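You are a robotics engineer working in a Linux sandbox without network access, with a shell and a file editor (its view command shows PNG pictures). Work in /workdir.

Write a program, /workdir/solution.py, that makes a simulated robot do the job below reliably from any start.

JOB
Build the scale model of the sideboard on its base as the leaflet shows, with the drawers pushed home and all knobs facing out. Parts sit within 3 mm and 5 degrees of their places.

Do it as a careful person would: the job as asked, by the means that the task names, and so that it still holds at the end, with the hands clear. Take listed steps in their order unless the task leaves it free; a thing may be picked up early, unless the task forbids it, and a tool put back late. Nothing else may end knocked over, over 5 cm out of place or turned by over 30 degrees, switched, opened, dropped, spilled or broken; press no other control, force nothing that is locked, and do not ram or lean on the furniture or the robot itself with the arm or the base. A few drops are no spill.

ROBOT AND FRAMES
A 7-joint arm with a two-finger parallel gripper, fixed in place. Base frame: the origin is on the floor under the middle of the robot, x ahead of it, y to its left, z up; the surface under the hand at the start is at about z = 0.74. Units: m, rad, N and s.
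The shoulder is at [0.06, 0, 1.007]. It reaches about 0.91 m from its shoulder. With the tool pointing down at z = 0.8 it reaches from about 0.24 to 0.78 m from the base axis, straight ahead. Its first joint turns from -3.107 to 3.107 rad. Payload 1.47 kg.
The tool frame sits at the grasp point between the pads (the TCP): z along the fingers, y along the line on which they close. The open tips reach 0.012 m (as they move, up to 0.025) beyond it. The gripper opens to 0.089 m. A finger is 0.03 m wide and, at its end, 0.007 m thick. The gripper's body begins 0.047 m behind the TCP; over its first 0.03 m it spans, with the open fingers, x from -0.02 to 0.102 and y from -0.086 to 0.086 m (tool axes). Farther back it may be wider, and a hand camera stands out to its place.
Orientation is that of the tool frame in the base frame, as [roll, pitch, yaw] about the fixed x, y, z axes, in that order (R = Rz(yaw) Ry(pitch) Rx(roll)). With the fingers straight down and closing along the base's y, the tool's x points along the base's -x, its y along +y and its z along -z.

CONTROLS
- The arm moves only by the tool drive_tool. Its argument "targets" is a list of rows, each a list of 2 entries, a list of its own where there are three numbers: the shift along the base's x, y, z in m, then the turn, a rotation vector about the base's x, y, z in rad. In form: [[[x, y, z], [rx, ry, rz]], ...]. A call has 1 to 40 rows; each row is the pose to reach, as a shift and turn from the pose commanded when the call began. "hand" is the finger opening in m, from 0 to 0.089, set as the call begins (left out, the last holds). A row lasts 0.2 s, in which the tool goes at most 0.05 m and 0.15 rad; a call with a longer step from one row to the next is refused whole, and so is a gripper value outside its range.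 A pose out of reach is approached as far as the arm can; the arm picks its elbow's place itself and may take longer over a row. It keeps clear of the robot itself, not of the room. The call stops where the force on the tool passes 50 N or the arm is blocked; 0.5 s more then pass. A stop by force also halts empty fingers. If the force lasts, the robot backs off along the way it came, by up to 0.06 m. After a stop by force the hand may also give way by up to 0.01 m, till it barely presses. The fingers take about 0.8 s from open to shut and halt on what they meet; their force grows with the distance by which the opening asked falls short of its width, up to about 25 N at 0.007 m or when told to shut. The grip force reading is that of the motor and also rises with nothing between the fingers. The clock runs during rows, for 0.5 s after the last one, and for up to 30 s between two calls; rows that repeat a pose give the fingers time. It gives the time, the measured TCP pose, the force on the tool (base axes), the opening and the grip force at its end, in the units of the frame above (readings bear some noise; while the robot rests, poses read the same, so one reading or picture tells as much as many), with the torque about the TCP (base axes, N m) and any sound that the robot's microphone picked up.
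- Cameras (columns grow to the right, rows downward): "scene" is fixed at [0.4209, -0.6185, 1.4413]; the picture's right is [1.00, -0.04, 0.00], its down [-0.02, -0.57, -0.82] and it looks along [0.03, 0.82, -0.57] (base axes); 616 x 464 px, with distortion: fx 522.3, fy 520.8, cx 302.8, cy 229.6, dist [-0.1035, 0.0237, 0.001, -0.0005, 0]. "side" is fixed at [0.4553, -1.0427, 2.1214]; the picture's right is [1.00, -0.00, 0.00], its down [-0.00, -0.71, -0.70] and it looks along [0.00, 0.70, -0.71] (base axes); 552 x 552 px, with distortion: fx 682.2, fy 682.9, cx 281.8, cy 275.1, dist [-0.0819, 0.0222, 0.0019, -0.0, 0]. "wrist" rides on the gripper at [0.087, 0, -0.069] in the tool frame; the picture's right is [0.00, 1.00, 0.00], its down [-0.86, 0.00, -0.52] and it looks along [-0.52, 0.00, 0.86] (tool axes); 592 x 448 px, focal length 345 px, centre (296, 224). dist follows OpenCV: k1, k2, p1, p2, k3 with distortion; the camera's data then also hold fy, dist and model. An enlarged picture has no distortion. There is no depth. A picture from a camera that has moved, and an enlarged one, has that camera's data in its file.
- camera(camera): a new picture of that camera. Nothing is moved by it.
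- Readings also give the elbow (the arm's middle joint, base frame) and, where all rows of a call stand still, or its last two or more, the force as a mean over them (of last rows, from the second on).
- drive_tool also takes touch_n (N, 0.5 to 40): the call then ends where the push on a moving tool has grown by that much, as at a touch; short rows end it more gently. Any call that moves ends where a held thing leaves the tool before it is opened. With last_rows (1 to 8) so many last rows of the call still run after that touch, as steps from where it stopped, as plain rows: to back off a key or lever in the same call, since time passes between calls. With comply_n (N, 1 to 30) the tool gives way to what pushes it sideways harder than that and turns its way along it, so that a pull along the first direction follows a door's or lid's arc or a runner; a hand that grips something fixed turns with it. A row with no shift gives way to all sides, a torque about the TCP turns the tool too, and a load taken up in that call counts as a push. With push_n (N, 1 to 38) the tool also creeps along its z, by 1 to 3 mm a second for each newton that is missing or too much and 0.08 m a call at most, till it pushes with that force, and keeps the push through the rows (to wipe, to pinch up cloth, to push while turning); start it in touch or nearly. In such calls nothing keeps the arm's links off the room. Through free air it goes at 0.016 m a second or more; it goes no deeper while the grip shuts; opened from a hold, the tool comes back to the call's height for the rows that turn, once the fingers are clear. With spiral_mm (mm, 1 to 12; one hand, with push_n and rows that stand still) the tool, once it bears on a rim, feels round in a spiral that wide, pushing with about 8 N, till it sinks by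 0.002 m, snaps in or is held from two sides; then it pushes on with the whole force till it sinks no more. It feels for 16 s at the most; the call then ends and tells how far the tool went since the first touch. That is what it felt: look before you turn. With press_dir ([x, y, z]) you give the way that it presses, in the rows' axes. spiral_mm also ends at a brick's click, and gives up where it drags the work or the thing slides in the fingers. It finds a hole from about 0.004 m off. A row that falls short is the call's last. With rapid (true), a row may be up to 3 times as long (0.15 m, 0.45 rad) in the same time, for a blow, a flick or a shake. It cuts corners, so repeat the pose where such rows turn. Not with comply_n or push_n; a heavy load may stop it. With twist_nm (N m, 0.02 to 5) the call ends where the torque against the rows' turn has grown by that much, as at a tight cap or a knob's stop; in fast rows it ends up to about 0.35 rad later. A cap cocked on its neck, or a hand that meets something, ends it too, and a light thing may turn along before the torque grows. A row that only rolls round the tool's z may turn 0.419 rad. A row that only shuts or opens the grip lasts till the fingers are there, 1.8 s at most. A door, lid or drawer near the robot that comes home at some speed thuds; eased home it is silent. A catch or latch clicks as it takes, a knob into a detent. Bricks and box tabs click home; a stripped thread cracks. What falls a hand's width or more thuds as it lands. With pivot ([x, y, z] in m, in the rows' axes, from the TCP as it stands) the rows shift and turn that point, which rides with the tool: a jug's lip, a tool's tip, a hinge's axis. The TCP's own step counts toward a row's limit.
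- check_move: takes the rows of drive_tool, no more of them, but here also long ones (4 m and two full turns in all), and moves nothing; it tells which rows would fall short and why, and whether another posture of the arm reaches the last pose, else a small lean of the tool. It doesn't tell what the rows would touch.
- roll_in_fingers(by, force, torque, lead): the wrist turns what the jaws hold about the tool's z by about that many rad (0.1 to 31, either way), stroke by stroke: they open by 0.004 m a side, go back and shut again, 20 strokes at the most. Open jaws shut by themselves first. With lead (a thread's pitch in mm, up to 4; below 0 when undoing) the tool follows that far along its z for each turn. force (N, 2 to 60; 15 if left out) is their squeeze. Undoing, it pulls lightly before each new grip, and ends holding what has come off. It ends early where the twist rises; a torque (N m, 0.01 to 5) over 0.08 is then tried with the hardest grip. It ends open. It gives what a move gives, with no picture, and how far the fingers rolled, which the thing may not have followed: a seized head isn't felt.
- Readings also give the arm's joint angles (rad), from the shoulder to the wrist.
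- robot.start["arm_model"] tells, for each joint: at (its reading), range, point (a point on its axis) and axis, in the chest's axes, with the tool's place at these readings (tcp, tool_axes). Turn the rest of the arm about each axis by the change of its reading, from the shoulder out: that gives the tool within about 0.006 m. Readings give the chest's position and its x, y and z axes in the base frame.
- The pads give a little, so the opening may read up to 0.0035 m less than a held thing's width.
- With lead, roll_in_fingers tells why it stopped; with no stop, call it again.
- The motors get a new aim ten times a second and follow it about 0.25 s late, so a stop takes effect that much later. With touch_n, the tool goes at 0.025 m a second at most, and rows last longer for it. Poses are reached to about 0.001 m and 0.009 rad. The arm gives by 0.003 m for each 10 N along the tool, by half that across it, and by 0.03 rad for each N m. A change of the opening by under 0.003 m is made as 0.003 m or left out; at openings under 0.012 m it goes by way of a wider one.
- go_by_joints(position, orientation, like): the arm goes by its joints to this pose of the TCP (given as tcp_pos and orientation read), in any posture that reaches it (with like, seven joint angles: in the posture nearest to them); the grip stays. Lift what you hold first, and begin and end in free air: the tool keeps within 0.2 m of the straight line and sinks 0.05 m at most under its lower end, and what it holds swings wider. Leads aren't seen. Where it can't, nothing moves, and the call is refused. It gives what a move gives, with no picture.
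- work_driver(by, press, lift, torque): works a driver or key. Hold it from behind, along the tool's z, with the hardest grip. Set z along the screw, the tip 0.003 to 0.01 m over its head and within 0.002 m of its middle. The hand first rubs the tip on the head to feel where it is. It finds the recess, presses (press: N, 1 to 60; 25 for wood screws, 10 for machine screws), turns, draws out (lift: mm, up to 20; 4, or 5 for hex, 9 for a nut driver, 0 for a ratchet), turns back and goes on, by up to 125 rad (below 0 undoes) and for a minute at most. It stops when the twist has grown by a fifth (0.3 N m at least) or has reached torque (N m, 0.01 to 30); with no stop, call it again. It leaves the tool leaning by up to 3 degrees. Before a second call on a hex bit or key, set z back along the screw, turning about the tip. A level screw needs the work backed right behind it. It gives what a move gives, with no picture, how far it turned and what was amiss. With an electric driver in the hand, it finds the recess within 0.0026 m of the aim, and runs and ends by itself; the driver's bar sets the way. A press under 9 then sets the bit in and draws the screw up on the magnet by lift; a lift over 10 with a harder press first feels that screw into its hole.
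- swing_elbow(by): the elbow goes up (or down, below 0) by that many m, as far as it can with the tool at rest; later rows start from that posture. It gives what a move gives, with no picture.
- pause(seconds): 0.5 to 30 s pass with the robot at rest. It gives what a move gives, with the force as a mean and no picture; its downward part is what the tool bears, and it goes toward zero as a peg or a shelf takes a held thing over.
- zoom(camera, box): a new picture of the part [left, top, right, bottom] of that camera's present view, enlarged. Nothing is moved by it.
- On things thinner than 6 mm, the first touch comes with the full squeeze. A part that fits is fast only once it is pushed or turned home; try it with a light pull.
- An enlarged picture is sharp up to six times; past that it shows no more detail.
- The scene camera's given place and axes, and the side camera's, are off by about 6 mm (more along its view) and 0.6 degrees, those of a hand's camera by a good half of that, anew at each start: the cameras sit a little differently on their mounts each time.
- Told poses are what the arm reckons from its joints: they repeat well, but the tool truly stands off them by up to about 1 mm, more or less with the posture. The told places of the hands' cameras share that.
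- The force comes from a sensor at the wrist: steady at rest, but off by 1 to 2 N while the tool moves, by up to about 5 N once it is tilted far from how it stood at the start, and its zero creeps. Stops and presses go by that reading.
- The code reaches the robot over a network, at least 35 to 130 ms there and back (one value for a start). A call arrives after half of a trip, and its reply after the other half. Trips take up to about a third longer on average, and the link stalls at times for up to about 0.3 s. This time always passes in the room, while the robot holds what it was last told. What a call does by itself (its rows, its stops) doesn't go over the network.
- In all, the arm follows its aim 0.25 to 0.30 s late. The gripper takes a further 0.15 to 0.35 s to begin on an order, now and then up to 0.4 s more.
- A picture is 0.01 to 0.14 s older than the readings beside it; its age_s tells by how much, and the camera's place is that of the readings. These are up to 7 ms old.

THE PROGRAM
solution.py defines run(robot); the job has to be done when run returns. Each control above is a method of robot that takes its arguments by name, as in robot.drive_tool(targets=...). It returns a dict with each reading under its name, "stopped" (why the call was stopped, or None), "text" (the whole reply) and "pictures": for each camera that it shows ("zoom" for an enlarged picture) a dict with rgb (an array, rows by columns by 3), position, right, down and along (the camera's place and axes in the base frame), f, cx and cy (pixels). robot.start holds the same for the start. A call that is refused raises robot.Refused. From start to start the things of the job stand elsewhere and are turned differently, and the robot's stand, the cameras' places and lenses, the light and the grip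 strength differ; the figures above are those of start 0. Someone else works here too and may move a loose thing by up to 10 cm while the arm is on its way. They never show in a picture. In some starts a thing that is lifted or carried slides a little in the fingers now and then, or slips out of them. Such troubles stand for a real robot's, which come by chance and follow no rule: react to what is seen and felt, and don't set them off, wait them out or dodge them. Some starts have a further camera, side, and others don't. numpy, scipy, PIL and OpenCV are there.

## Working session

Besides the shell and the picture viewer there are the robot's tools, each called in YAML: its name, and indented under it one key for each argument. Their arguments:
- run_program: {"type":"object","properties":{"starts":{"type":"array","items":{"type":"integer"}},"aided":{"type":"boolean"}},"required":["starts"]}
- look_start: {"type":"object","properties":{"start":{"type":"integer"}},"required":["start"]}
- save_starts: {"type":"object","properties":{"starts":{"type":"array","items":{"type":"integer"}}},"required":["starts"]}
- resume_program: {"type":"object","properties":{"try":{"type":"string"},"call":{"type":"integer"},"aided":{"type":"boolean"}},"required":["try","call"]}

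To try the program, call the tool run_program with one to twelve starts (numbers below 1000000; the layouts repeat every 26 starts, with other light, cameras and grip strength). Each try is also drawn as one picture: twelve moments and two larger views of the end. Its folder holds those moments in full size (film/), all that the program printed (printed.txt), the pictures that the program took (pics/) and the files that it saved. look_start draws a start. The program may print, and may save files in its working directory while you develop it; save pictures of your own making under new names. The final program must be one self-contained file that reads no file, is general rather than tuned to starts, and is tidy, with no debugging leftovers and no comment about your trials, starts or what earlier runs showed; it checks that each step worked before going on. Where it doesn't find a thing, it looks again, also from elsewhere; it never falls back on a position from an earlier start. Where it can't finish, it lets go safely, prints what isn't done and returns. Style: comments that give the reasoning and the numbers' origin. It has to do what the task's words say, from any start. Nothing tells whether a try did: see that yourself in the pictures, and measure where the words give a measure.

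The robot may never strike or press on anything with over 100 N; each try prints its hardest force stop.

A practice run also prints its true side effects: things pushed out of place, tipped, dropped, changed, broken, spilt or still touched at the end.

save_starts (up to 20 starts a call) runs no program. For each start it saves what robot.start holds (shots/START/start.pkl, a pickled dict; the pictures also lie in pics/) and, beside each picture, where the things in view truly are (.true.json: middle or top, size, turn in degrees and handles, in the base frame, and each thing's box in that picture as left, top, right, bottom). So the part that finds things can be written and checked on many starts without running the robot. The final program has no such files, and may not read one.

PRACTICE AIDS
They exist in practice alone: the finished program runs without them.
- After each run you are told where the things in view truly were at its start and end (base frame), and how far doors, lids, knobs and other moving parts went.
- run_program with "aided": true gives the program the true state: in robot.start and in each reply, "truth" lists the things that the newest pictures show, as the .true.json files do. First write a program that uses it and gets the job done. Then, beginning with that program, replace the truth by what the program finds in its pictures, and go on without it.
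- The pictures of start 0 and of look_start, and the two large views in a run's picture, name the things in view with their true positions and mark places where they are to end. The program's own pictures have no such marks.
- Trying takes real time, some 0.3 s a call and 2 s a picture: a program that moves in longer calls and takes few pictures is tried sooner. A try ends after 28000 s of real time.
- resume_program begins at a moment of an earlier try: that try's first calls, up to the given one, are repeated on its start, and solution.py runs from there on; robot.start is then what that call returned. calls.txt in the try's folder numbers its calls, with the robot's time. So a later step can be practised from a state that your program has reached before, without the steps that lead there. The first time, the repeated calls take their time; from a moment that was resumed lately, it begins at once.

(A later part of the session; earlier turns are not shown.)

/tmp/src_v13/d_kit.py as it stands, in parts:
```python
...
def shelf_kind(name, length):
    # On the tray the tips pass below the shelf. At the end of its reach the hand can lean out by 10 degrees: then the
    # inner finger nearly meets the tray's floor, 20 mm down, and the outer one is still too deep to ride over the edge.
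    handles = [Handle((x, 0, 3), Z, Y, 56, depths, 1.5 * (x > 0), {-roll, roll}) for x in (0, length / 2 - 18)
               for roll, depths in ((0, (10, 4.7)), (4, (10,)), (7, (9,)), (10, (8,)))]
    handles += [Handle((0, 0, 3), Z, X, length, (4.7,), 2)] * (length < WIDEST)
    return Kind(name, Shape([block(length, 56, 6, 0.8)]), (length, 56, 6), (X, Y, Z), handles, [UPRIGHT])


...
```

View /workdir/v/b.png

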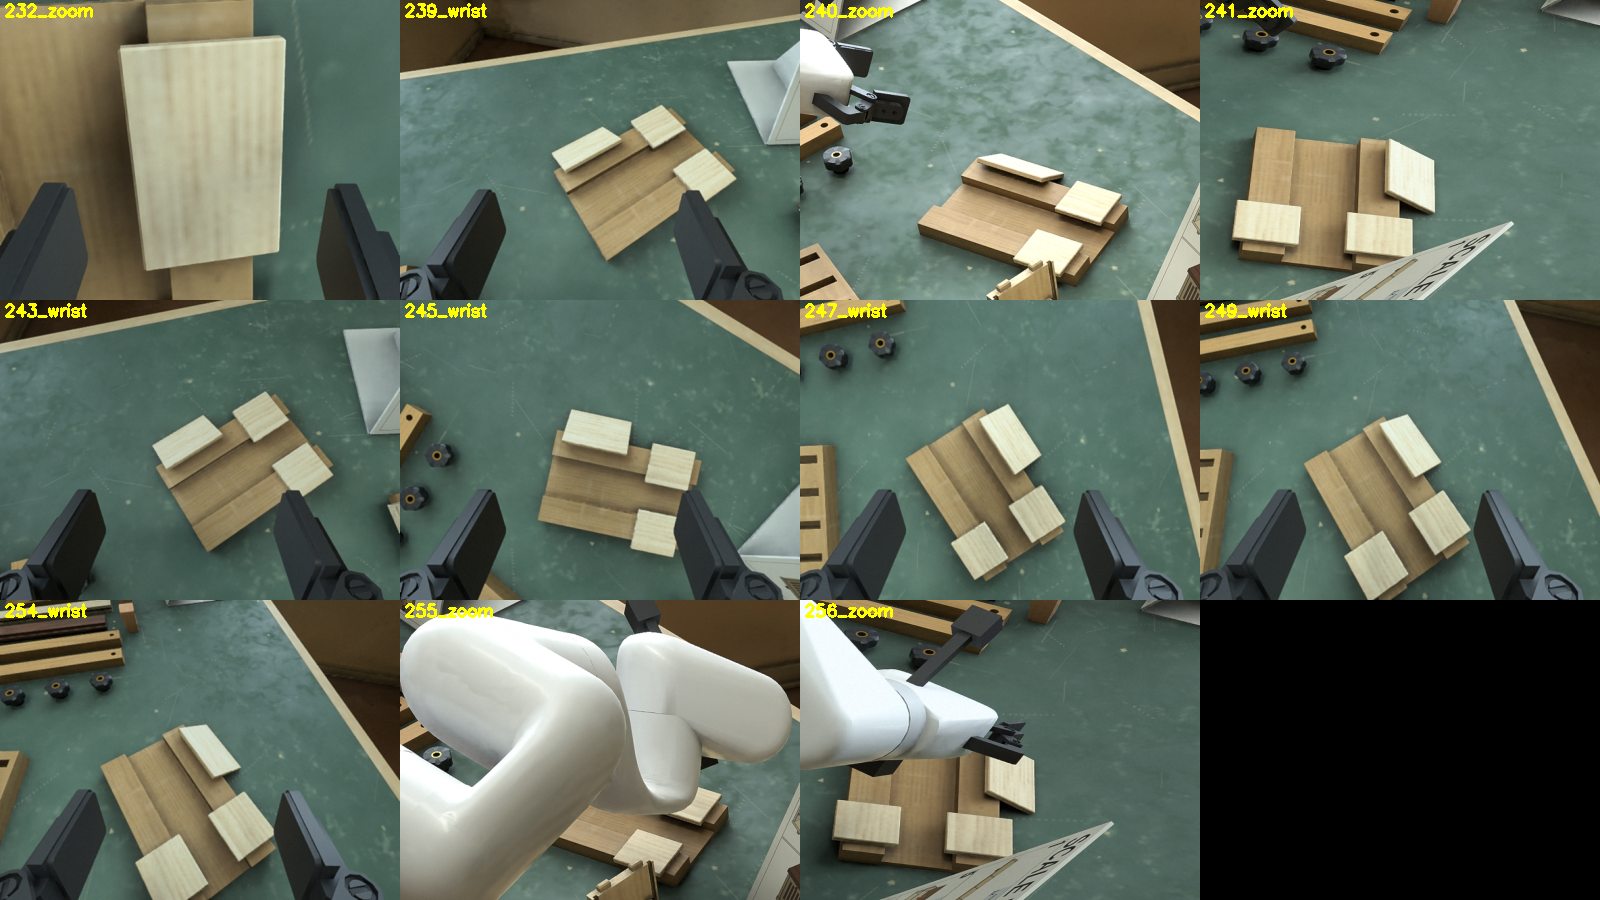

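View /workdir/v/a.png

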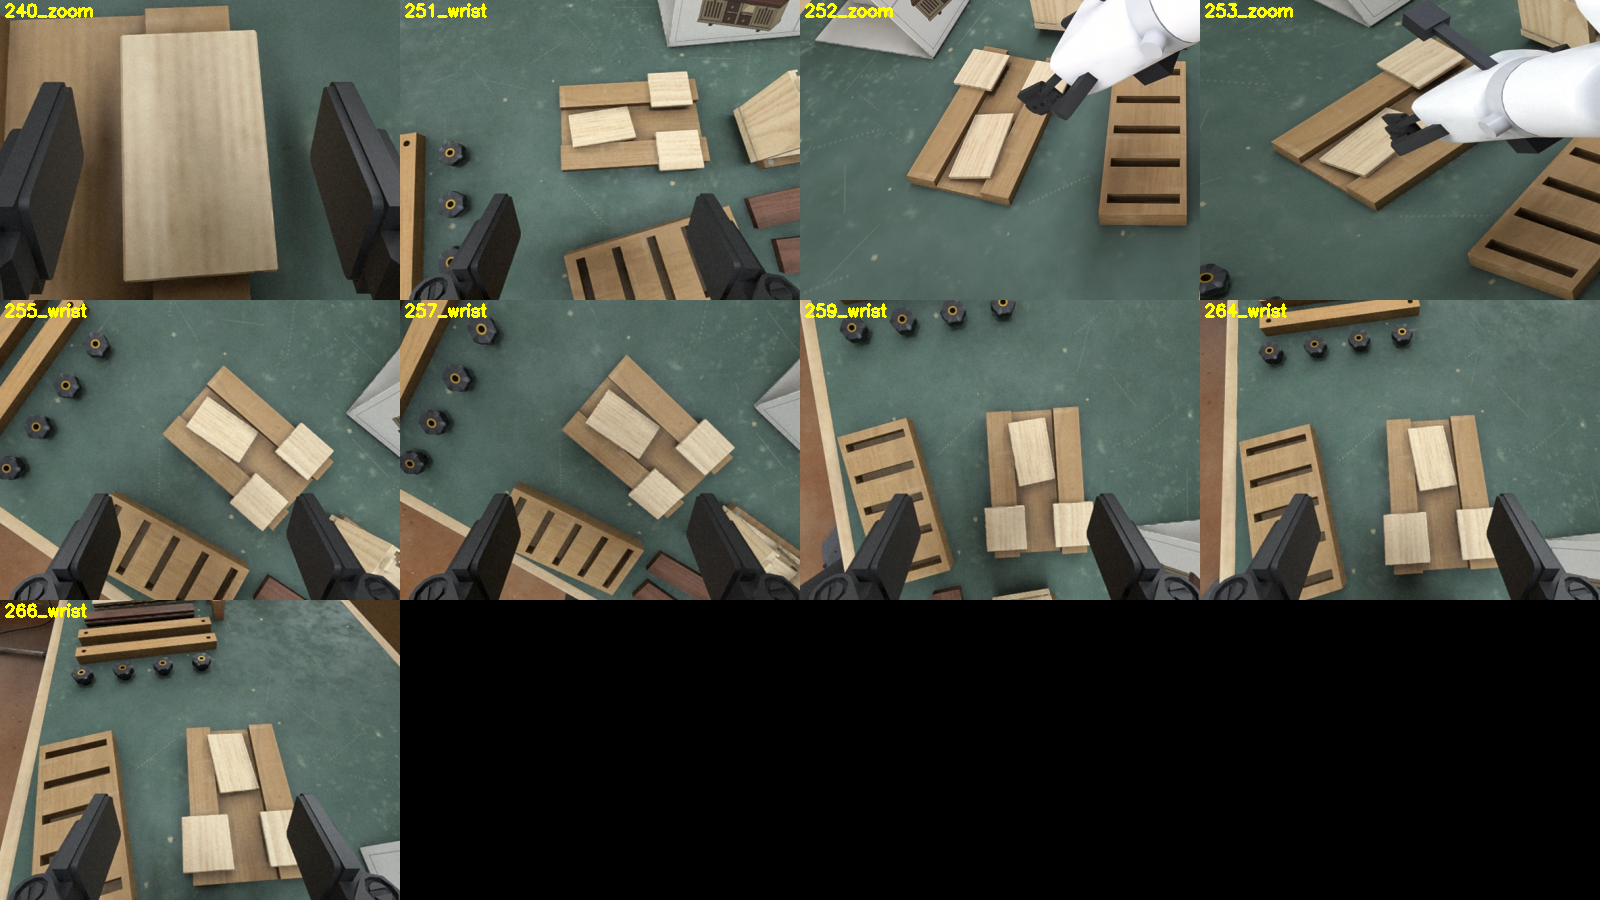

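```bash
cd /workdir && cat dev/hook.py; cat dev/t_shelf2.py
```

```text
# ---- dev hook
import pickle as _pickle, sys as _sys, traceback as _tb, time as _time
_LOG=open('log.txt','w'); _N=[0]; _REC=[]; _DEPTH=[0]; _T=[0.0]
_print=print
def print(*a):
    _print(*a,file=_LOG); _LOG.flush()
    if str(a[0]).startswith(('Stopped','The sideboard')): _print(str(a[0])[:90])
def _ps(F):
    return '(%.1f %.1f %.1f | %.1f %.1f %.1f)'%(*F[:3,3],*np.degrees(turn_of(F)))
def _name(shape):
    for k,v in globals().items():
        if v is shape or getattr(v,'shape',None) is shape or getattr(v,'full',None) is shape: return k
    return 'guide'
def _wrap(fn):
    def inner(views,shape,start,*a,**k):
        _DEPTH[0]+=1
        try: fit=fn(views,shape,start,*a,**k)
        finally: _DEPTH[0]-=1
        caller=_sys._getframe(1).f_code.co_name
        if _DEPTH[0]==0 and caller not in ('detect','fit_from','<genexpr>'):
            print('    #%d %s %s %s pics %s score %.2f shown %d d=%s'%(len(_REC),caller,fn.__name__,_name(shape),[v.number for v in views][-3:],fit.score,fit.shown,_ps(inverse(start)@fit.frame)))
            _REC.append(dict(caller=caller,fn=fn.__name__,views=[v.number for v in views],shape=_name(shape),start=start,args=[_plain(x) for x in a],kw={n:_plain(x) for n,x in k.items()},frame=fit.frame,tolds=[v.told for v in views],guide=_plain(shape) if _name(shape)=='guide' and len(shape.points)<4000 else None))
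        return fit
    return inner
def _plain(x):
    if isinstance(x,Solids): return ('Solids',x.axes,x.centres,x.halves)
    if isinstance(x,Shape): return ('Shape',_plain(x.solids),*[getattr(x,n).astype(np.float32) for n in ('points','tangents','normals','chamfers','weights')])
    return x
refine=_wrap(refine); locate=_wrap(locate)
_VIEWS=[]; _vinit=View.__init__
_LENSES=[]
def _init(self,picture,lens,robot=Solids()):
    _vinit(self,picture,lens,robot); self.number=len(_VIEWS)
    if lens not in _LENSES: _LENSES.append(lens)
    _VIEWS.append(dict(png=cv2.imencode('.jpg',picture['rgb'],[1,97,cv2.IMWRITE_JPEG_SAMPLING_FACTOR,cv2.IMWRITE_JPEG_SAMPLING_FACTOR_444])[1],told=self.told,f=self.focal,c=self.centre,robot=_plain(robot),lens=_LENSES.index(lens),call=_R[0].n))
View.__init__=_init
_CALLS=[]
class _Robot:
    def __init__(s,r): s.r=r; s.start=r.start; s.Refused=r.Refused; s.n=0
    def __getattr__(s,name):
        f=getattr(s.r,name)
        def call(**k):
            rep=f(**k); s.n+=1; _T[0]=rep.get('time_s',_T[0])
            _CALLS.append((s.n,name,k,{a:b for a,b in rep.items() if a not in ('pictures','truth')}))
            if rep.get('stopped'): print('      call %d t=%.0f %s stopped: %s F=%s w=%.1f'%(s.n,_T[0],name,rep['stopped'][:150],rep.get('contact_force'),1000*rep.get('gripper_width',0)))
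            extra=[l for l in rep.get('text','').split('\n') if any(w in l.lower() for w in ('sound','heard','short','thud','click'))]
            if extra and not rep.get('stopped'): print('      call %d t=%.0f text: %s'%(s.n,_T[0],' | '.join(extra)[:200]))
            return rep
        return call
def _trace(cls,name,show):
    f=getattr(cls,name)
    def inner(self,*a,**k):
        print('%s call %d t=%.0f cpu=%.0f: %s'%(name,_R[0].n,_T[0],_time.process_time(),show(self,*a)))
        return f(self,*a,**k)
    setattr(cls,name,inner)
_R=[None]
_trace(Builder,'pick',lambda s,p,g,pl:'%s at %s tilt %.0f cost %.2f w %.0f d %.0f tool %s'%(p.kind.name,_ps(p.frame),np.degrees(np.arccos(np.clip(p.frame[2,2],-1,1))),g.cost,g.width,g.depth,np.round(s.arm.joints.polar(p.frame@g.tool))))
_trace(Builder,'put',lambda s,p,g:'%s w=%.1f q=%s'%(_ps(inverse(s.bench.base.frame)@g),s.arm.opening,s.arm.angles.round(1)))
_trace(Builder,'fill',lambda s,p:'===== %s lens %s'%(p.kind.name,_ps(s.arm.camera.lens.offset)))
_trace(Builder,'drag',lambda s,p,t,e:'%s by %s turn %.0f tool %s'%(p.kind.name,(e-p.frame)[:3,3].round(),angle_between(e,p.frame),np.round(s.arm.joints.polar(t))))
_trace(Builder,'raise_board',lambda s,p,r:'tilt %.0f z %.0f swing %.0f open %.0f lean %.0f tool %s'%(np.degrees(np.arccos(min(1,abs(p.frame[2,1])))),p.frame[2,3],angle_between(r.frame,p.frame),r.opening,np.degrees(np.arccos(-r.start[2,2])),np.round(s.arm.joints.polar(r.start))))
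_trace(Builder,'push_home',lambda s,p,pl:'%s'%(p.kind.name))
_trace(Builder,'set_down',lambda s,*p:'')
_trace(Arm,'unfold',lambda s:'q=%s'%s.angles.round(1))
_trace(Bench,'find_again',lambda s,p,spot:'%s at %s spot %s'%(p.kind.name,_ps(p.frame),np.round(spot)))
_STATES=[]
def _state(b):
    return dict(base=b.base.frame,fixtures=[(_name(t.shape),t.frame) for t in b.fixtures+b.holders],green=b.green,top=b.top,
        parts=[(_name(p.shape),p.frame,p.seated) for p in b.parts])
_fill=Builder.fill
def _fill2(self,place):
    _STATES.append(_state(self.bench))
    _fill(self,place)
Builder.fill=_fill2
_DROPS=[]; _search_near=Bench.search_near
def _search_near2(self,views,part,middle,*a):
    _DROPS.append(dict(part=self.parts.index(part),last=pose(middle),h=0,k=0,views=[v.number for v in views],state=_state(self),truth=None))
    _pickle.dump(_DROPS,open('drops.pkl','wb'))
    ok=_search_near(self,views,part,middle,*a)
    _DROPS[-1]['found']=part.frame if ok else None; _pickle.dump(_DROPS,open('drops.pkl','wb'))
    print('  search_near pics',[v.number for v in views],ok,_ps(part.frame),'cpu=%.0f'%_time.process_time())
    return ok
Bench.search_near=_search_near2
_recover=Builder.recover
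def _recover2(self,part,place):
    if 0: _print(('trouble t=%.0f %s'%(_T[0],_sys.exc_info()[1]))[:120])
    _R[0].camera(camera='scene')
    _recover(self,part,place)
Builder.recover=_recover2
_run=run
def run(robot):
    _R[0]=_Robot(robot)
    try: _run(_R[0])
    except Exception:
        t=_tb.format_exc(); print(t); _print(t[-400:])
    finally:
        _pickle.dump(dict(views=_VIEWS,rec=_REC,states=_STATES,lenses=[l.offset for l in _LENSES],calls=_CALLS,start={k:v for k,v in robot.start.items() if k!="pictures"}),open('rec.pkl','wb'))
        _print('end t=%.0f cpu=%.0f'%(_T[0],_time.process_time()))
from dev.t_plan2 import *
R=pickle.load(open('runs/054_start17/rec.pkl','rb'))
FAR=[(17,243,753,-26,414,343,-45),(19,247,791,-72,414,414,-45),(20,325,728,-74,485,343,-45),(21,345,670,-20,555,272,-45),(22,248,760,-45,449,379,-45),(23,257,786,-51,449,450,-45),(24,664,565,-90,535,150,-90),(10,181,777,-41,414,414,-45),(15,215,727,-38,414,343,-45),(2,215,781,-39,414,414,-45)]
def one(c):
    n,x,y,a,bx,by,ba=c; out=f'{n}: '
    for kind,off in ((WIDE_SHELF,(0,0,0)),(NARROW_SHELF,(109,0,0))):
        b=bench_from(R['states'][6],R); pl=Planner(b.arm.joints,b)
        ch=pose((bx,by,BASE_TOP))@spin(Z,ba)@inverse(b.base.frame)
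        b.parts=[p for p in b.parts if p.seated]
        for t in b.fixtures+b.parts: t.frame=ch@t.frame
        fr=pose((x,y,761))@spin(Z,a)
        tray=Part(TRAY,shifted(fr@pose((47,-48,0)),-21*Z)); part=Part(kind,fr@pose(off)); b.holders=[tray]
        b.parts+=[part]+[Part(NARROW_SHELF,tray.frame@pose((62,s,21))) for s in (-48,48) if kind is WIDE_SHELF]
        place=[q for q in (p.at(b.base.frame) for p in STEPS[2] if p.kind is kind)][1]
        for it in range(3):
            t=time.process_time(); s=pl.next_step([part],place)
            if s is None or isinstance(s,Drag): out+=' NONE/drag'; break
            g=s.grasp; out+=f" [{'place' if s.place is place else 'stage'} roll {np.degrees(np.arcsin(abs(g.tool[2,1]))):.0f} pitch {np.degrees(np.arcsin(abs(g.tool[2,0]))):.0f} d{g.depth:.1f} c{g.cost:.1f}/{s.cost:.1f} sp{b.arm.joints.spare_reach(part.frame@g.tool):.0f} {time.process_time()-t:.0f}s]"
            if s.place is place: break
            part.frame=s.goal
        out+=' ||'
    return out
if __name__=='__main__':
    with mp.Pool(2) as p:
        for o in p.imap(one,FAR,1): print(o)
```

```bash
cd /workdir && sed -n 8,103p src/c_arm.py; sed -n 159,212p src/c_arm.py; grep -n "^def fingers\|^def hand\|^def tip_reach\|^HAND_BODY\|^WIDEST" -A9 src/*.py | cut -d- -f3- | head -60
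```

```text
class Kinematics:
    """The arm's joints, from the model that the robot gives at the start."""

    def __init__(self, start):
        model, chest = start["arm_model"], np.eye(4)
        chest[:3, :3] = np.transpose(start["chest axes"])
        chest[:3, 3] = 1000 * np.array(start["chest position"])
        self.zero, self.limits = np.array(model["at"]), np.array(model["range"])
        self.points = apply(chest, 1000 * np.array(model["point"]))
        self.axes = np.array(model["axis"]) @ chest[:3, :3].T
        self.axes /= np.linalg.norm(self.axes, axis=1, keepdims=True)
        self.tool = chest @ pose(1000 * np.array(model["tcp"]),
                                 Rotation.from_matrix(np.transpose(model["tool_axes"])).as_rotvec())
        self.shoulder = self.points[1]
        # The sixth joint can be as far from the shoulder as the straight arm is long. It lies
        # behind the TCP and off the tool's axis, on the side that the last joint turns it to.
        self.length = np.linalg.norm(self.points[3] - self.shoulder) + np.linalg.norm(self.points[5] - self.points[3])
        wrist = apply(inverse(self.tool), self.points[5])
        self.behind, self.aside = -wrist[2], np.hypot(*wrist[:2])

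    def spare_reach(self, tool):
        """How much further the arm could stretch with the tool at this pose."""
        shoulder = apply(inverse(tool), self.shoulder)
        return self.length - np.hypot(np.hypot(*shoulder[:2]) - self.aside, shoulder[2] + self.behind)

    def forearm(self, tool):
        """A bar from the wrist halfway to the shoulder. The elbow may swing to the side, but is never much lower."""
        wrist = apply(tool, -self.behind * Z)
        back = self.shoulder - wrist
        return Solids(np.linalg.qr(np.c_[back, Z, X])[0], wrist + back / 4, (np.linalg.norm(back) / 4 + 40, 65, 100))

    def within_reach(self, tool):
        """The pose, drawn in towards the robot as far as is needed to reach it."""
        inward = (self.shoulder - tool[:3, 3]) * (1, 1, 0)
        for share in np.arange(0, 0.6, 0.004):
            if self.spare_reach(shifted(tool, share * inward)) > 3:
                break
        return shifted(tool, share * inward)

    def forward(self, angles):
        turns = Rotation.from_rotvec(self.axes * (angles - self.zero)[:, None]).as_matrix()
        frame, link, points, axes = np.eye(4), np.eye(4), [], []
        for point, axis, turn in zip(self.points, self.axes, turns):
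            points.append(apply(frame, point))
            axes.append(frame[:3, :3] @ axis)
            link[:3, :3], link[:3, 3] = turn, point - turn @ point
            frame = frame @ link
        return frame @ self.tool, np.array(points), np.array(axes)

    def polar(self, tool):
        """Bearing and radius about the first joint, height, then the tool's roll and lean.

        A roll of 0 has the camera on the far side. The last joint follows the roll, and cannot
        pass through 180 degrees, where the camera faces the robot.
        """
        out = tool[:3, 3] - self.shoulder
        relative = spin(Z, -heading(out)) @ tool @ spin(X, 180)
        lean = np.cross(Z, relative[:3, 2])
        lean *= np.arccos(np.clip(relative[2, 2], -1, 1)) / (np.linalg.norm(lean) + 1e-12)
        roll = heading((pose(turn=-lean) @ relative)[:3, 0])
        return np.array([heading(out), np.hypot(*out[:2]), tool[2, 3], roll, *np.degrees(lean[:2])])

    def from_polar(self, polar):
        bearing, radius, height, roll, *lean = polar
        return (pose((*self.shoulder[:2], height)) @ spin(Z, bearing) @ pose((radius, 0, 0), np.radians([*lean, 0]))
                @ spin(Z, roll) @ spin(X, 180))

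    def posture(self, tool):
        """Joint angles for the pose with the elbow straight up, or None."""
        if self.spare_reach(tool) < 2:
            return None
        bearing, _, _, roll, *_ = self.polar(tool)
        angles, free = np.array([np.radians(bearing), 0.2, 0, 1.5, 0, 1.3, -np.radians(roll)]), [0, 1, 3, 4, 5, 6]
        for _ in range(40):
            reached, points, axes = self.forward(angles)
            # A radian is weighed as 300 mm, about the length of the hand.
            error = np.r_[tool[:3, 3] - reached[:3, 3], 300 * turn_of(tool @ inverse(reached))]
            if np.linalg.norm(error) < 0.3:
                inside = (angles > self.limits[:, 0] + 0.05) & (angles < self.limits[:, 1] - 0.05)
                return angles if inside.all() else None
            slope = np.r_[np.cross(axes, reached[:3, 3] - points).T, 300 * axes.T][:, free]
            step = slope.T @ np.linalg.solve(slope @ slope.T + 25 * np.eye(6), error)
            angles[free] += step * min(1.0, 0.5 / np.abs(step).max())
        return None

    def strain(self, tool):
        """0 for an easy pose; it grows near the limits of reach and roll and with a straight wrist."""
        angles = self.posture(tool)
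        # The arm turns its wrist over rather than bend it backwards, and may then run into a joint's end.
        # The forearm meets the mast with the wrist at x = -0.12 m.
        if angles is None or abs(angles[6]) > 2.85 or angles[5] < 0.1 or apply(tool, -self.behind * Z)[0] < -80:
            return np.inf
        return (max(0.0, 1 - self.spare_reach(tool) / 15) + 2 * max(0.0, abs(angles[6]) - 2.3)
                + 8 * max(0.0, 0.35 - angles[5]) + max(0.0, abs(angles[4]) - 1.2))


    def follow(self, path, **options):
        """Drives through the poses; gives the reason if the robot stops on the way."""
        path = list(path)
        while path:
            rows = []
            # A call has 40 rows at most, and a rotation vector is only clear below half a turn.
            while path and len(rows) < 40 and angle_between(path[0], self.aim) < 170:
                last = path.pop(0)
                rows.append([((last - self.aim)[:3, 3] / 1000).tolist(), turn_of(last @ inverse(self.aim)).tolist()])
            reply = self.robot.drive_tool(targets=rows, **options)
            self.read(reply)
            if reply["stopped"] or OUT_OF_REACH in reply["text"]:
                self.aim = self.at
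                if "left the tool" in (reply["stopped"] or ""):
                    raise Trouble("the part slipped out of the fingers")
                return reply["stopped"] or OUT_OF_REACH
            self.aim = last
        return None

    def go(self, goal, step=45.0, rest=1, **options):
        """A straight move; the last row is repeated to let the arm, which follows late, come to rest."""
        return self.follow(line(self.aim, goal, step) + [goal] * rest, **options)

    def feel(self, goal, force=5.0):
        """A straight move that ends at a touch; gives how far short of the goal it ended.

        A stop takes effect 0.25 s late, so the first and last 9 mm, where touches are due, go at
        7.5 mm/s. 5 N is well above the sensor's error of 2 N and too little to shift a held part.
        """
        way = goal[:3, 3] - self.aim[:3, 3]
        way /= np.linalg.norm(way) + 1e-9
        rows = line(self.aim, goal, 1.5)
        rows = rows[:6] + rows[6:-6][2::3] + rows[6:][-6:]
        if not self.follow(rows + [goal], touch_n=force):
            return 0.0
        left = max(0.0, (goal - self.at)[:3, 3] @ way)
        self.aim = shifted(goal, -left * way)
        return left

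    def rub(self, path, force):
        """Follows the path while pressing down; the first rows give the force time to build up."""
        self.follow([self.aim] * 3 + path, push_n=force, press_dir=[0, 0, -1])
        self.aim = self.at

    def grip(self, opening):
        self.follow([self.aim], hand=opening / 1000)

    def rise(self, height):
        """Goes straight up, as far as the arm's reach allows."""
        path = [self.aim]
        for rise in np.arange(40, height + 40 - self.aim[2, 3], 40):
            path += line(path[-1], self.joints.within_reach(shifted(self.aim, rise * Z)), 48.0)
        self.follow(path)

src/a_geom.py:229:WIDEST = 89.0
# The camera's nominal mount in the tool frame: columns are its right, down and along.
MOUNT = pose((86.7, 0, -69.3), (0, -np.arcsin(0.517), 0)) @ spin(Z, 90)


src/a_geom.py:234:def tip_reach(opening):
    """How far the tips lie beyond the TCP: the fingers swing on 55 mm links (fitted by touch)."""
    return np.sqrt(55.0 ** 2 - (opening / 2 - 10) ** 2) - 30.0


src/a_geom.py:239:def fingers(opening):
    """Pads, their backing, knuckles and links in the tool frame, from pictures of the hand."""
    tip, blocks = tip_reach(opening), []
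    for side in (-1, 1):
        for width, thickness, near, far in ((30, 7, 0, 38), (17, 13, 7, 50), (26, 20, 36, 55), (24, 36, 46, 60),
                                            (24, min(50, 86.5 - opening / 2), 58, 110)):
            blocks.append(block(width, (side * opening / 2, side * (opening / 2 + thickness)), (tip - far, tip - near)))
    return Solids.of(blocks)



47)), block((-60, 45), 100, (-290, -85)),
                       block((45, 112), 50, (-140, -47))])


src/a_geom.py:254:def hand(opening):
    return fingers(opening) + HAND_BODY


def touching(tool, way, solids):
    """The tool, moved along the way to where its shut fingers, coming from afar, first touch the solids."""
    tool, tips = shifted(tool, -150 * way), fingers(0.0)
    for _ in range(80):
        gap = tips.at(tool).gap(solids)
        if gap < 0.02:
```

```bash
cd /workdir; for r in 059_start313 060_start1015 059_start292; do echo $r; ls runs/$r/pics/*wrist.png | xargs -n1 basename | sed 's/_wrist.png//' | tr '\n' ' '; echo; done; for f in runs/0[3-5]*/log.txt; do grep -H -B3 "^find_again.*shelf" $f | grep "^runs.*find_again" | cut -c1-170; done
```

```text
059_start313
000 005 007 010 012 015 017 022 026 032 034 037 125 203 344 465 510 516 519 521 523 527 534 602 658 662 669 673 677 686 692 701 706 712 716 730 738 
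060_start1015
000 005 007 010 012 015 017 022 026 032 034 037 124 202 347 463 560 615 619 626 630 639 645 654 664 668 670 672 674 676 682 687 693 697 709 726 
059_start292
000 005 008 010 013 015 018 023 027 033 035 038 123 203 318 414 418 420 422 424 427 434 486 590 648 653 659 663 672 680 689 695 700 712 718 
runs/030_start53/log.txt:find_again call 241 t=408 cpu=91: wide shelf at (218.5 792.2 787.8 | 1.7 0.9 -39.0) spot [218. 792. 788.]
runs/030_start53/log.txt:find_again call 269 t=493 cpu=128: wide shelf at (57.7 794.8 743.0 | 62.1 168.9 -0.0) spot [ 58. 795. 743.]
runs/030_start53/log.txt:find_again call 341 t=634 cpu=168: wide shelf at (501.0 328.3 817.2 | 0.0 -0.0 -44.9) spot [501. 328. 817.]
runs/030_start53/log.txt:find_again call 368 t=707 cpu=209: wide shelf at (587.7 415.8 743.0 | 0.0 -0.0 -44.6) spot [588. 416. 743.]
runs/030_start53/log.txt:find_again call 386 t=762 cpu=256: wide shelf at (555.2 374.9 751.9 | 8.0 21.3 133.3) spot [555. 375. 752.]
runs/030_start53/log.txt:find_again call 406 t=823 cpu=303: wide shelf at (555.3 374.8 751.8 | 8.7 21.5 133.4) spot [555. 375. 752.]
runs/030_start53/log.txt:find_again call 475 t=948 cpu=346: narrow shelf at (388.4 440.6 817.2 | 0.0 -0.0 -44.9) spot [388. 441. 817.]
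runs/030_start53/log.txt:find_again call 640 t=1346 cpu=540: narrow shelf at (376.4 450.5 819.0 | 0.1 0.2 -45.1) spot [376. 450. 819.]
runs/030_start53/log.txt:find_again call 796 t=1719 cpu=733: wide shelf at (555.4 374.8 751.9 | 8.7 21.8 133.4) spot [555. 375. 752.]
runs/030_start53/log.txt:find_again call 815 t=1779 cpu=774: wide shelf at (555.4 374.8 751.8 | 8.6 21.6 133.4) spot [555. 375. 752.]
runs/032_start79/log.txt:find_again call 217 t=362 cpu=66: wide shelf at (215.1 781.8 761.8 | 0.8 0.2 -38.7) spot [215. 782. 762.]
runs/034_start88/log.txt:find_again call 216 t=357 cpu=71: wide shelf at (181.3 777.9 760.4 | -0.9 -0.7 -41.7) spot [181. 778. 760.]
runs/038_start134/log.txt:find_again call 668 t=1272 cpu=417: wide shelf at (607.5 149.6 817.2 | 0.0 -0.0 -45.0) spot [608. 150. 817.]
runs/038_start134/log.txt:find_again call 1155 t=2379 cpu=937: wide shelf at (607.5 149.6 817.2 | 0.0 -0.0 -45.0) spot [608. 150. 817.]
runs/048_start167/log.txt:find_again call 1888 t=2861 cpu=880: wide shelf at (484.7 21.9 816.8 | -0.1 -0.0 -90.0) spot [485.  22. 817.]
runs/048_start167/log.txt:find_again call 1910 t=2922 cpu=923: wide shelf at (561.3 26.1 762.4 | -173.3 -25.8 28.4) spot [561.  26. 762.]
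runs/048_start167/log.txt:find_again call 1933 t=2989 cpu=961: wide shelf at (561.0 26.4 762.7 | -173.2 -26.0 28.1) spot [561.  26. 763.]
runs/048_start167/log.txt:find_again call 1969 t=3063 cpu=993: narrow shelf at (484.6 -65.1 816.9 | -0.1 -0.0 -90.0) spot [485. -65. 817.]
runs/048_start167/log.txt:find_again call 2043 t=3244 cpu=1091: narrow shelf at (614.2 44.9 744.4 | -92.6 -151.9 -0.3) spot [614.  45. 744.]
runs/048_start167/log.txt:find_again call 2066 t=3317 cpu=1138: narrow shelf at (614.2 44.9 744.5 | -92.5 -152.0 0.7) spot [614.  45. 745.]
runs/048_start167/log.txt:find_again call 2669 t=4651 cpu=1899: wide shelf at (677.8 139.6 743.0 | -178.2 -25.7 -0.0) spot [678. 140. 743.]
runs/048_start167/log.txt:find_again call 2708 t=4737 cpu=1932: wide shelf at (627.7 87.4 746.8 | -0.1 0.2 10.3) spot [484.  22. 869.]
runs/054_start17/log.txt:find_again call 212 t=343 cpu=60: wide shelf at (242.3 751.6 761.1 | 0.1 0.1 -26.4) spot [242. 752. 761.]
runs/054_start17/log.txt:find_again call 236 t=408 cpu=91: wide shelf at (257.1 780.8 754.0 | 7.3 31.8 151.2) spot [257. 781. 754.]
runs/054_start17/log.txt:find_again call 260 t=474 cpu=122: wide shelf at (257.0 780.7 754.1 | 7.3 31.8 151.2) spot [257. 781. 754.]
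runs/054_start17/log.txt:find_again call 351 t=622 cpu=157: wide shelf at (257.1 780.7 754.0 | 7.3 31.8 151.2) spot [257. 781. 754.]
runs/054_start17/log.txt:find_again call 375 t=689 cpu=188: wide shelf at (257.1 780.7 754.0 | 7.3 31.8 151.2) spot [257. 781. 754.]
runs/057_start258/log.txt:find_again call 746 t=1215 cpu=250: wide shelf at (534.2 28.2 817.2 | 0.0 0.0 -89.9) spot [534.  28. 817.]
runs/057_start258/log.txt:find_again call 768 t=1274 cpu=287: wide shelf at (535.2 27.6 817.6 | -0.1 -0.3 -90.2) spot [535.  28. 818.]
runs/057_start258/log.txt:find_again call 791 t=1329 cpu=316: wide shelf at (535.3 27.4 818.1 | -0.2 -0.9 -90.0) spot [535.  27. 818.]
runs/057_start258/log.txt:find_again call 814 t=1393 cpu=353: wide shelf at (535.2 27.2 817.9 | -0.2 -0.8 -90.1) spot [535.  27. 818.]
runs/057_start258/log.txt:find_again call 915 t=1572 cpu=399: wide shelf at (535.5 27.1 818.1 | -0.1 -1.2 -90.2) spot [535.  27. 818.]
runs/058_start263/log.txt:find_again call 272 t=401 cpu=70: narrow shelf at (484.2 -64.3 817.1 | 0.0 0.0 -90.0) spot [484. -64. 817.]
runs/058_start263/log.txt:find_again call 434 t=764 cpu=223: narrow shelf at (479.6 -68.7 817.1 | 0.1 -0.1 -91.0) spot [480. -69. 817.]
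runs/058_start263/log.txt:find_again call 616 t=1161 cpu=376: narrow shelf at (483.7 -69.2 817.0 | 0.0 -0.1 -89.3) spot [484. -69. 817.]
runs/058_start263/log.txt:find_again call 776 t=1510 cpu=518: narrow shelf at (483.7 -69.2 817.0 | 0.0 -0.1 -89.3) spot [484. -69. 817.]
runs/058_start263/log.txt:find_again call 954 t=1888 cpu=666: narrow shelf at (483.7 -69.2 817.0 | 0.0 -0.1 -89.3) spot [484. -69. 817.]
runs/058_start263/log.txt:find_again call 1120 t=2259 cpu=814: narrow shelf at (477.7 -67.1 817.0 | 0.1 -0.1 -90.3) spot [478. -67. 817.]
```

```bash
cd /workdir && sed -n 9,30p src/e_bench.py; sed -n 55,80p src/e_bench.py; sed -n 302,430p src/e_bench.py; sed -n 558,573p src/f_job.py; cat dev/t_plan2.py | head -50
```

```text
class Part(Thing):
    """A part of the kit, or a holder."""

    def __init__(self, kind, frame):
        super().__init__(kind.shape, frame, kind)
        self.seated = self.strayed = False


def resting(shape, turn=np.eye(4)):
    """The pose of the shape, turned so, on the bench top under the robot's origin."""
    return shifted(turn, (TABLE - shape.solids.at(turn).span(Z)[0]) * Z)


def levelled(kind, frame):
    """The pose, made level if a board lies nearly so, and set on the bench if it nearly touches it."""
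    if kind in BOARDS and abs(frame[2, 1]) > np.cos(np.radians(2.5)):
        frame = turned(frame, frame[:3, 3], np.cross(frame[:3, 1], Z) * frame[2, 1], np.degrees(1))
    sunk = TABLE - kind.shape.solids.at(frame).span(Z)[0]
    return shifted(frame, sunk * Z * (sunk > -1.5))


def colours_at(views, points, blockers):
class Bench:
    """What stands where, and the looks by which it is found out."""

    def __init__(self, arm):
        self.arm, self.base, self.fixtures, self.holders, self.parts = arm, None, [], [], []
        self.green = self.top = None
        self.cameras = [Camera(arm.robot, name) for name in arm.robot.start["pictures"] if name != "wrist"]

    def things(self, *without):
        return [thing for thing in self.fixtures + self.holders + self.parts if thing not in without]

    def obstacles(self, *without):
        return BENCH_TOP + solids_of(self.things(*without))

    def holder_of(self, part):
        return next((holder for holder in self.holders if holder.solids().gap(part.solids()) < 2), None)

    def at_hand(self, kind):
        """The loose parts of a kind, without those that another lies on."""
        def clear_of(part, other):
            lifted = part.shape.solids.at(shifted(part.frame, 6 * Z))
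            return other is part or lifted.gap(other.solids()) > min(0, part.solids().gap(other.solids())) - 2

        loose = [part for part in self.parts if part.kind is kind and not part.seated]
        return [part for part in loose if all(clear_of(part, other) for other in loose)] or loose

    def follow_holder(self, views, holder, missing):
        """Finds a holder anew, since it is loose, and moves its parts with it."""
        moving = [holder] + [part for part in self.parts if self.holder_of(part) is holder]
        whole = Shape.joined([(thing.shape, inverse(holder.frame) @ thing.frame)
                              for thing in moving if thing is not missing])
        known = self.things(missing, *moving)
        fit = refine(views, whole, holder.frame, leeway(3, 3, 0.3, 0.1, 0.1, 2), solids_of(known), reaches=(4, 2, 1))
        if fit.score < 0.6:
            plan = Plan(views, holder.frame @ spin(Z, -60), (-300, 300), (-300, 300))
            fit = next(iter(self.detect(plan, whole, ON_BENCH, 1, known, 120)), Fit(holder.frame))
        change = fit.frame @ inverse(holder.frame)
        for thing in moving:
            thing.frame = change @ thing.frame

    def remeasure(self, views, middle, part, *unseen):
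        """Measures the loose parts that this one may have knocked; an upright leans in its slot by up to 9 degrees."""
        for other in self.parts:
            if other is not part and not other.seated and np.linalg.norm(other.frame[:3, 3] - middle) < 100:
                foot = other.frame @ pose(other.shape.solids.span(Z)[0] * Z)
                spans = leeway(3, 3, 0, 0, 12 * (other.kind in (END, DIVIDER)), 0)
                fit = locate(views, other.shape, other.frame, spans, leeway(2, 2, 0.5, 1, 2, 2),
                             self.obstacles(other, *unseen), foot)
                if fit.score > 0.6:
                    other.frame = fit.frame

    def room_for(self, part):
        """Gives a test of whether the part could lie at a pose, if it may overlap others by so much."""
        # It may stand in a holder's slot, reach 3.4 mm into the model's grooves, and push loose parts aside.
        loose = [other for other in self.parts if other is not part and not other.seated]
        solid = self.obstacles(part, *self.holders, *loose)
        taken = sum((other.kind.body.solids.at(other.frame).grown(1.5) for other in loose), solids_of(self.holders))

        def test(frame, overlap=6.0):
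            return (self.inside(frame[:3, 3]) > 0 and not taken.contain(frame[None, :3, 3])[0]
                    and part.kind.body.solids.at(frame).gap(solid, 0.0) > -overlap)

        return test

    def recognise(self, views, part, guesses):
        """Takes the best of the guesses at the part's body, tried each way round; gives whether one fits."""
        kind, blockers, spread, room = part.kind, self.obstacles(part), leeway(4, 4, 4, 6, 6, 6), self.room_for(part)

        def best_first(fits, overlap):
            borne = [fit for fit in fits if kind.shape.solids.at(fit.frame).gap(blockers) < 5]
            return sorted((fit for fit in borne if room(fit.frame, overlap)), key=lambda fit: -fit.evidence)

        swaps = {tuple(np.abs(turn).round().ravel()): turn for turn in kind.mistakes()}.values()
        bodies = best_first((refine(views, kind.body, guess @ turn, spread, blockers, reaches=(8, 5, 2, 1))
                             for guess in [part.frame, *guesses] if room(guess, 12.0) for turn in swaps), 9.0)
        fits = best_first((refine(views, kind.shape, body.frame @ turn, spread, blockers, reaches=(6, 3, 2, 1, 0.6))
                           for body in bodies[:3] for turn in kind.mistakes()), 5.0)
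        stay = refine(views, kind.shape, part.frame, spread / 4, blockers)
        # A few edges fit by chance almost anywhere, so a new pose needs about a whole view's worth.
        # Where its other ways round look the same, it keeps the one it had.
        best = max([stay] + [fit for fit in fits if fit.evidence > 50],
                   key=lambda fit: fit.evidence + 30 * (fit is stay))
        print("  recognised", [(round(float(f.score), 2), round(f.shown), f.frame[:3, 3].round().tolist()) for f in [stay] + fits[:3]])  # DEV
        if best.score < 0.7:
            return False
        part.frame = levelled(kind, best.frame)
        return True

    def flat_guesses(self, plan, kind):
        """Likely poses of a part that lies on the bench, or flat on a holder, on the base or on the model."""
        thinnest_first = sorted(zip(kind.size, (spin(Y, 90), spin(X, 90), UPRIGHT)), key=lambda side: side[0])
        rests = [resting(kind.body, turn) for _, turn in thinnest_first[:1 if kind is PLANK else 3]]
        guesses = [guess for rest in rests for guess in plan.candidates(kind.body, rest, 10, 180)]
        bearers, underside = self.obstacles().grown(4.0), -kind.size.min() / 2 * Z
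        for thing in [self.base, *self.holders[:1], *[part for part in self.parts if part.seated][:1]]:
            raised = plan.candidates(kind.body, shifted(rests[0], (thing.solids().span(Z)[1] - TABLE) * Z), 25, 180)
            guesses += [guess for guess in raised if bearers.contain(guess[None, :3, 3] + underside)[0]][:6]
        return guesses

    def search_near(self, views, part, middle):
        """Brings the things round the middle up to date, then looks for the part among the edges that are left."""
        for holder in self.holders:
            if np.linalg.norm(holder.frame[:3, 3] - middle) < 200:
                self.follow_holder(views, holder, part)
        self.remeasure(views, middle, part, part)
        strays, room = Strays(views, middle, self.things(part)), self.room_for(part)
        guesses = self.flat_guesses(Plan(views, pose(middle), (-300, 300), (-300, 300)), part.kind)
        for span in (70, 150):
            low, high = np.r_[middle[:2] - span, TABLE], middle + (span, span, 75)
            guesses += strays.poses(part.kind.body, low, high, room)[:8]
        found = self.recognise(views, part, guesses)
        if found:
            self.remeasure(views, part.frame[:3, 3], part)
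        return found

    def look_about(self, middle):
        """Six views of a spot from places far apart, and those of the fixed cameras."""
        arm = self.arm
        tools = arm.view_poses(middle, 300, self.obstacles())
        chosen, views = tools[:1], []
        while len(chosen) < min(6, len(tools)):
            chosen.append(max(tools, key=lambda tool: min(distance(tool @ MOUNT, other @ MOUNT) for other in chosen)))
        for tool in sorted(chosen, key=lambda tool: arm.joints.polar(tool)[3]):
            arm.travel(tool, self.obstacles(), opening=WIDEST)
            # The arm may hide the spot from the fixed cameras, so they look at the start and at the end.
            views += [arm.look()] + (self.watch(middle, 170.0) if not views else [])
        return views + self.watch(middle, 170.0)

    def find_again(self, part, spot):
        """Looks for a part that has fallen or been moved: round the spot first, then all over the bench."""
        part.strayed = True
        for radius in (560, 420, 640, None):
            over_base = self.base.solids().gap(Solids(np.eye(3), spot, (0, 0, 500))) < 0
            middle = np.r_[spot[:2], 45 + (BASE_TOP if over_base else TABLE)]
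            if self.search_near(self.look_about(middle), part, middle):
                return
            if radius:
                views = self.sweep(range(-84, 109, 16), radius)
                self.recognise(views, part, self.flat_guesses(Plan(views, self.base.frame, *WORK_AREA), part.kind))
                spot = part.frame[:3, 3]
        raise Trouble(f"the {part.kind.name} is lost")
    def carry_out(self, step, place):
        """Does a step on the way to the place."""
        part = step.part
        tool, planner = part.frame @ step.tool, self.planner
        # The way of raising is worked out anew, for the pose that has just been measured.
        raising = step.raising and planner.raising(part, step.grasp, self.bench.obstacles(part))[1]
        if isinstance(step, Drag):
            self.drag(part, tool, step.end)
            return
        if step.raising:
            if not raising:
                return
            self.raise_board(part, raising)
        self.pick(part, step.grasp, place)
        self.put(step.place, step.goal)

from dev.state import *
from dev.dropview import drops
import multiprocessing as mp
def chain(b,part):
    pl=Planner(b.arm.joints,b); out=[]
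    place=next(q for q in (p.at(b.base.frame) for st in STEPS for p in st if p.kind is part.kind) if not any(o.seated and distance(o.frame,q.frame)<3 for o in b.parts))
    for it in range(8):
        t=time.process_time(); s=pl.next_step([part],place); dt=time.process_time()-t
        if s is None: out.append(f'NONE {dt:.0f}s'); break
        if isinstance(s,Drag): out.append(f'drag {distance(s.end,part.frame):.0f}/{angle_between(s.end,part.frame):.0f} {dt:.0f}s'); part.frame=s.end; part.frame=toppled(part); continue
        lean=lambda f:np.degrees(np.arccos(min(1,-(f@s.grasp.tool)[2,2])))
        txt='SCOOP%.0f '%angle_between(s.raising.frame,part.frame) if s.raising else ''
        txt+=f'w{s.grasp.width:.0f} d{s.grasp.depth:.0f} c{s.grasp.cost:.1f} {lean(s.raising.frame if s.raising else part.frame):.0f}>{lean(s.goal):.0f} {dt:.0f}s'
        if s.place is place: out.append('place '+txt); break
        out.append(('stage ' if abs(s.goal[2,2])>0.9 else 'ledge ' if s.place.holder and s.place.slack>9 else 'turned ' if s.place.holder else 'lying ')+txt); part.frame=s.goal
    return ' | '.join(out)
def setup(job):
    (run,k),res=job
    R=pickle.load(open(f'runs/{run}/rec.pkl','rb')); D=drops(run); d=D[k]; b=bench_from(d['state'],R); part=b.parts[d['part']]
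    if res is not None:
        first=bench_from(D[0]['state'],R)
        for p,q in zip(b.parts,first.parts): p.frame=q.frame
        part.frame=res[2]
        for place in [p for st in STEPS for p in st]:
            if place.kind is part.kind: break
            p=next(p for p in b.parts if p.kind is place.kind and not p.seated); p.frame,p.seated=place.at(b.base.frame).frame,True
    return b,part
def one(job):
    (run,k),res=job; b,part=setup(job)
    return f"{run[-2:]}.{k} {part.kind.name} tilt {np.degrees(np.arccos(abs(part.frame[2,2]))):.0f}: "+chain(b,part)
def jobs(): return pickle.load(open('dev/found.pkl','rb'))+[(('017_start10',3),None)]
if __name__=='__main__':
    with mp.Pool(2) as p:
        for o in p.imap(one,jobs(),1):
            if 'c0.0' not in o or '|' in o: print(o)
```

```bash
cd /workdir && ls dev | tr '\n' ' '; echo; dev/py -m dev.t_shelf2; cp src/d_kit.py /tmp/d_kit.bak; sed -i 's/for roll, depths in ((0, (10, 4.7)), (4, (10,)), (7, (9,)), (10, (8,)))\]/for roll, depths in ((0, (10, 4.7)), (4, (10,)))]/' src/d_kit.py; echo NO-SLANT; dev/py -m dev.t_shelf2; cp /tmp/d_kit.bak src/d_kit.py
```

```text
X0.npy abort.py aside.py b.sh big.py brief.sh c.sh cal1.py cal2.py cal3.py calls.py cases.txt cfg.py cfg_exp3.py drop.py dropview.py e1.py ed.py exp.py exp2.py exp3.py exp4.py found.pkl hook.py lay.py lib.py m.py map.py mapdrop.py mkresume.py names.py obs.pkl py rec.py rect.py resume.py seedrop.py show.py slips.py state.py state_blob.py survey_collect.py t1.py t10.py t11.py t12.py t13.py t14.py t15.py t16.py t17.py t18.py t2.py t3.py t4.py t5.py t6.py t7.py t8.py t9.py t_base.py t_bias.py t_bias2.py t_bias3.py t_body.py t_case.py t_elbow.py t_far.py t_far2.py t_find.py t_find2.py t_knob.py t_ledge.py t_list.py t_map3.py t_mom.py t_plan.py t_plan2.py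 t_plan3.py t_plan4.py t_plank.py t_reach.py t_review.py t_review2.py t_shelf.py t_shelf2.py t_stat.py t_stock.py t_stock2.py t_stock3.py t_top.py t_track.py t_track2.py t_track3.py t_way.py why.py x_hand.py xlib.py 
17:  [place roll 10 pitch 18 d12.9 c3.4/4.5 sp6 0s] || [place roll 10 pitch 0 d12.9 c2.5/3.4 sp11 0s] ||
19:  [place roll 0 pitch 30 d10.0 c1.5/2.5 sp8 0s] || [place roll 0 pitch 8 d10.0 c0.4/0.4 sp31 0s] ||
20:  [place roll 0 pitch 18 d10.0 c0.9/1.3 sp9 0s] || [place roll 0 pitch 0 d10.0 c0.0/0.0 sp35 0s] ||
21:  [place roll 4 pitch 0 d12.0 c1.0/1.0 sp15 0s] || [place roll 7 pitch 0 d12.4 c1.8/1.8 sp14 0s] ||
22:  [place roll 7 pitch 18 d12.4 c2.6/3.3 sp5 0s] || [place roll 0 pitch 18 d10.0 c0.9/0.9 sp20 0s] ||
23:  [stage roll 3 pitch 45 d12.0 c3.2/5.0 sp14 0s] [place roll 0 pitch 8 d10.0 c0.4/0.6 sp12 0s] || [place roll 0 pitch 18 d10.0 c0.9/1.2 sp10 0s] ||
24:  [stage roll 3 pitch 45 d12.0 c3.2/5.5 sp10 0s] [place roll 0 pitch 18 d10.0 c0.9/0.9 sp19 0s] || [place roll 0 pitch 18 d10.0 c0.9/1.2 sp11 0s] ||
10:  [place roll 7 pitch 18 d12.4 c2.6/3.5 sp2 0s] || [place roll 0 pitch 18 d10.0 c0.9/0.9 sp19 0s] ||
15:  [place roll 0 pitch 18 d10.0 c0.9/1.1 sp12 0s] || [place roll 0 pitch 0 d10.0 c0.0/0.0 sp22 0s] ||
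2:  [stage roll 3 pitch 45 d12.0 c3.2/5.0 sp6 0s] [place roll 0 pitch 0 d10.0 c0.0/0.2 sp12 0s] || [place roll 7 pitch 8 d12.4 c2.1/2.2 sp15 0s] ||
NO-SLANT
17:  NONE/drag || [stage roll 0 pitch 18 d4.7 c2.9/4.9 sp35 0s] [place roll 0 pitch 0 d10.0 c0.0/0.0 sp43 0s] ||
19:  [place roll 0 pitch 30 d10.0 c1.5/2.5 sp8 0s] || [place roll 0 pitch 8 d10.0 c0.4/0.4 sp31 0s] ||
20:  [place roll 0 pitch 18 d10.0 c0.9/1.3 sp9 0s] || [place roll 0 pitch 0 d10.0 c0.0/0.0 sp35 0s] ||
21:  [place roll 4 pitch 0 d12.0 c1.0/1.0 sp15 0s] || [place roll 4 pitch 8 d12.0 c1.4/1.9 sp7 0s] ||
22:  [stage roll 0 pitch 45 d10.0 c2.2/3.4 sp12 0s] [place roll 0 pitch 0 d10.0 c0.0/0.0 sp22 0s] || [place roll 0 pitch 18 d10.0 c0.9/0.9 sp20 0s] ||
23:  [stage roll 3 pitch 45 d12.0 c3.2/5.0 sp14 0s] [place roll 0 pitch 8 d10.0 c0.4/0.6 sp12 0s] || [place roll 0 pitch 18 d10.0 c0.9/1.2 sp10 0s] ||
24:  [stage roll 3 pitch 45 d12.0 c3.2/5.5 sp10 0s] [place roll 0 pitch 18 d10.0 c0.9/0.9 sp19 0s] || [place roll 0 pitch 18 d10.0 c0.9/1.2 sp11 0s] ||
10:  [stage roll 0 pitch 45 d10.0 c2.2/3.5 sp12 0s] [place roll 0 pitch 0 d10.0 c0.0/0.0 sp18 0s] || [place roll 0 pitch 18 d10.0 c0.9/0.9 sp19 0s] ||
15:  [place roll 0 pitch 18 d10.0 c0.9/1.1 sp12 0s] || [place roll 0 pitch 0 d10.0 c0.0/0.0 sp22 0s] ||
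2:  [stage roll 3 pitch 45 d12.0 c3.2/5.0 sp6 0s] [place roll 0 pitch 0 d10.0 c0.0/0.2 sp12 0s] || [place roll 0 pitch 30 d4.7 c2.5/3.1 sp6 0s] ||
```

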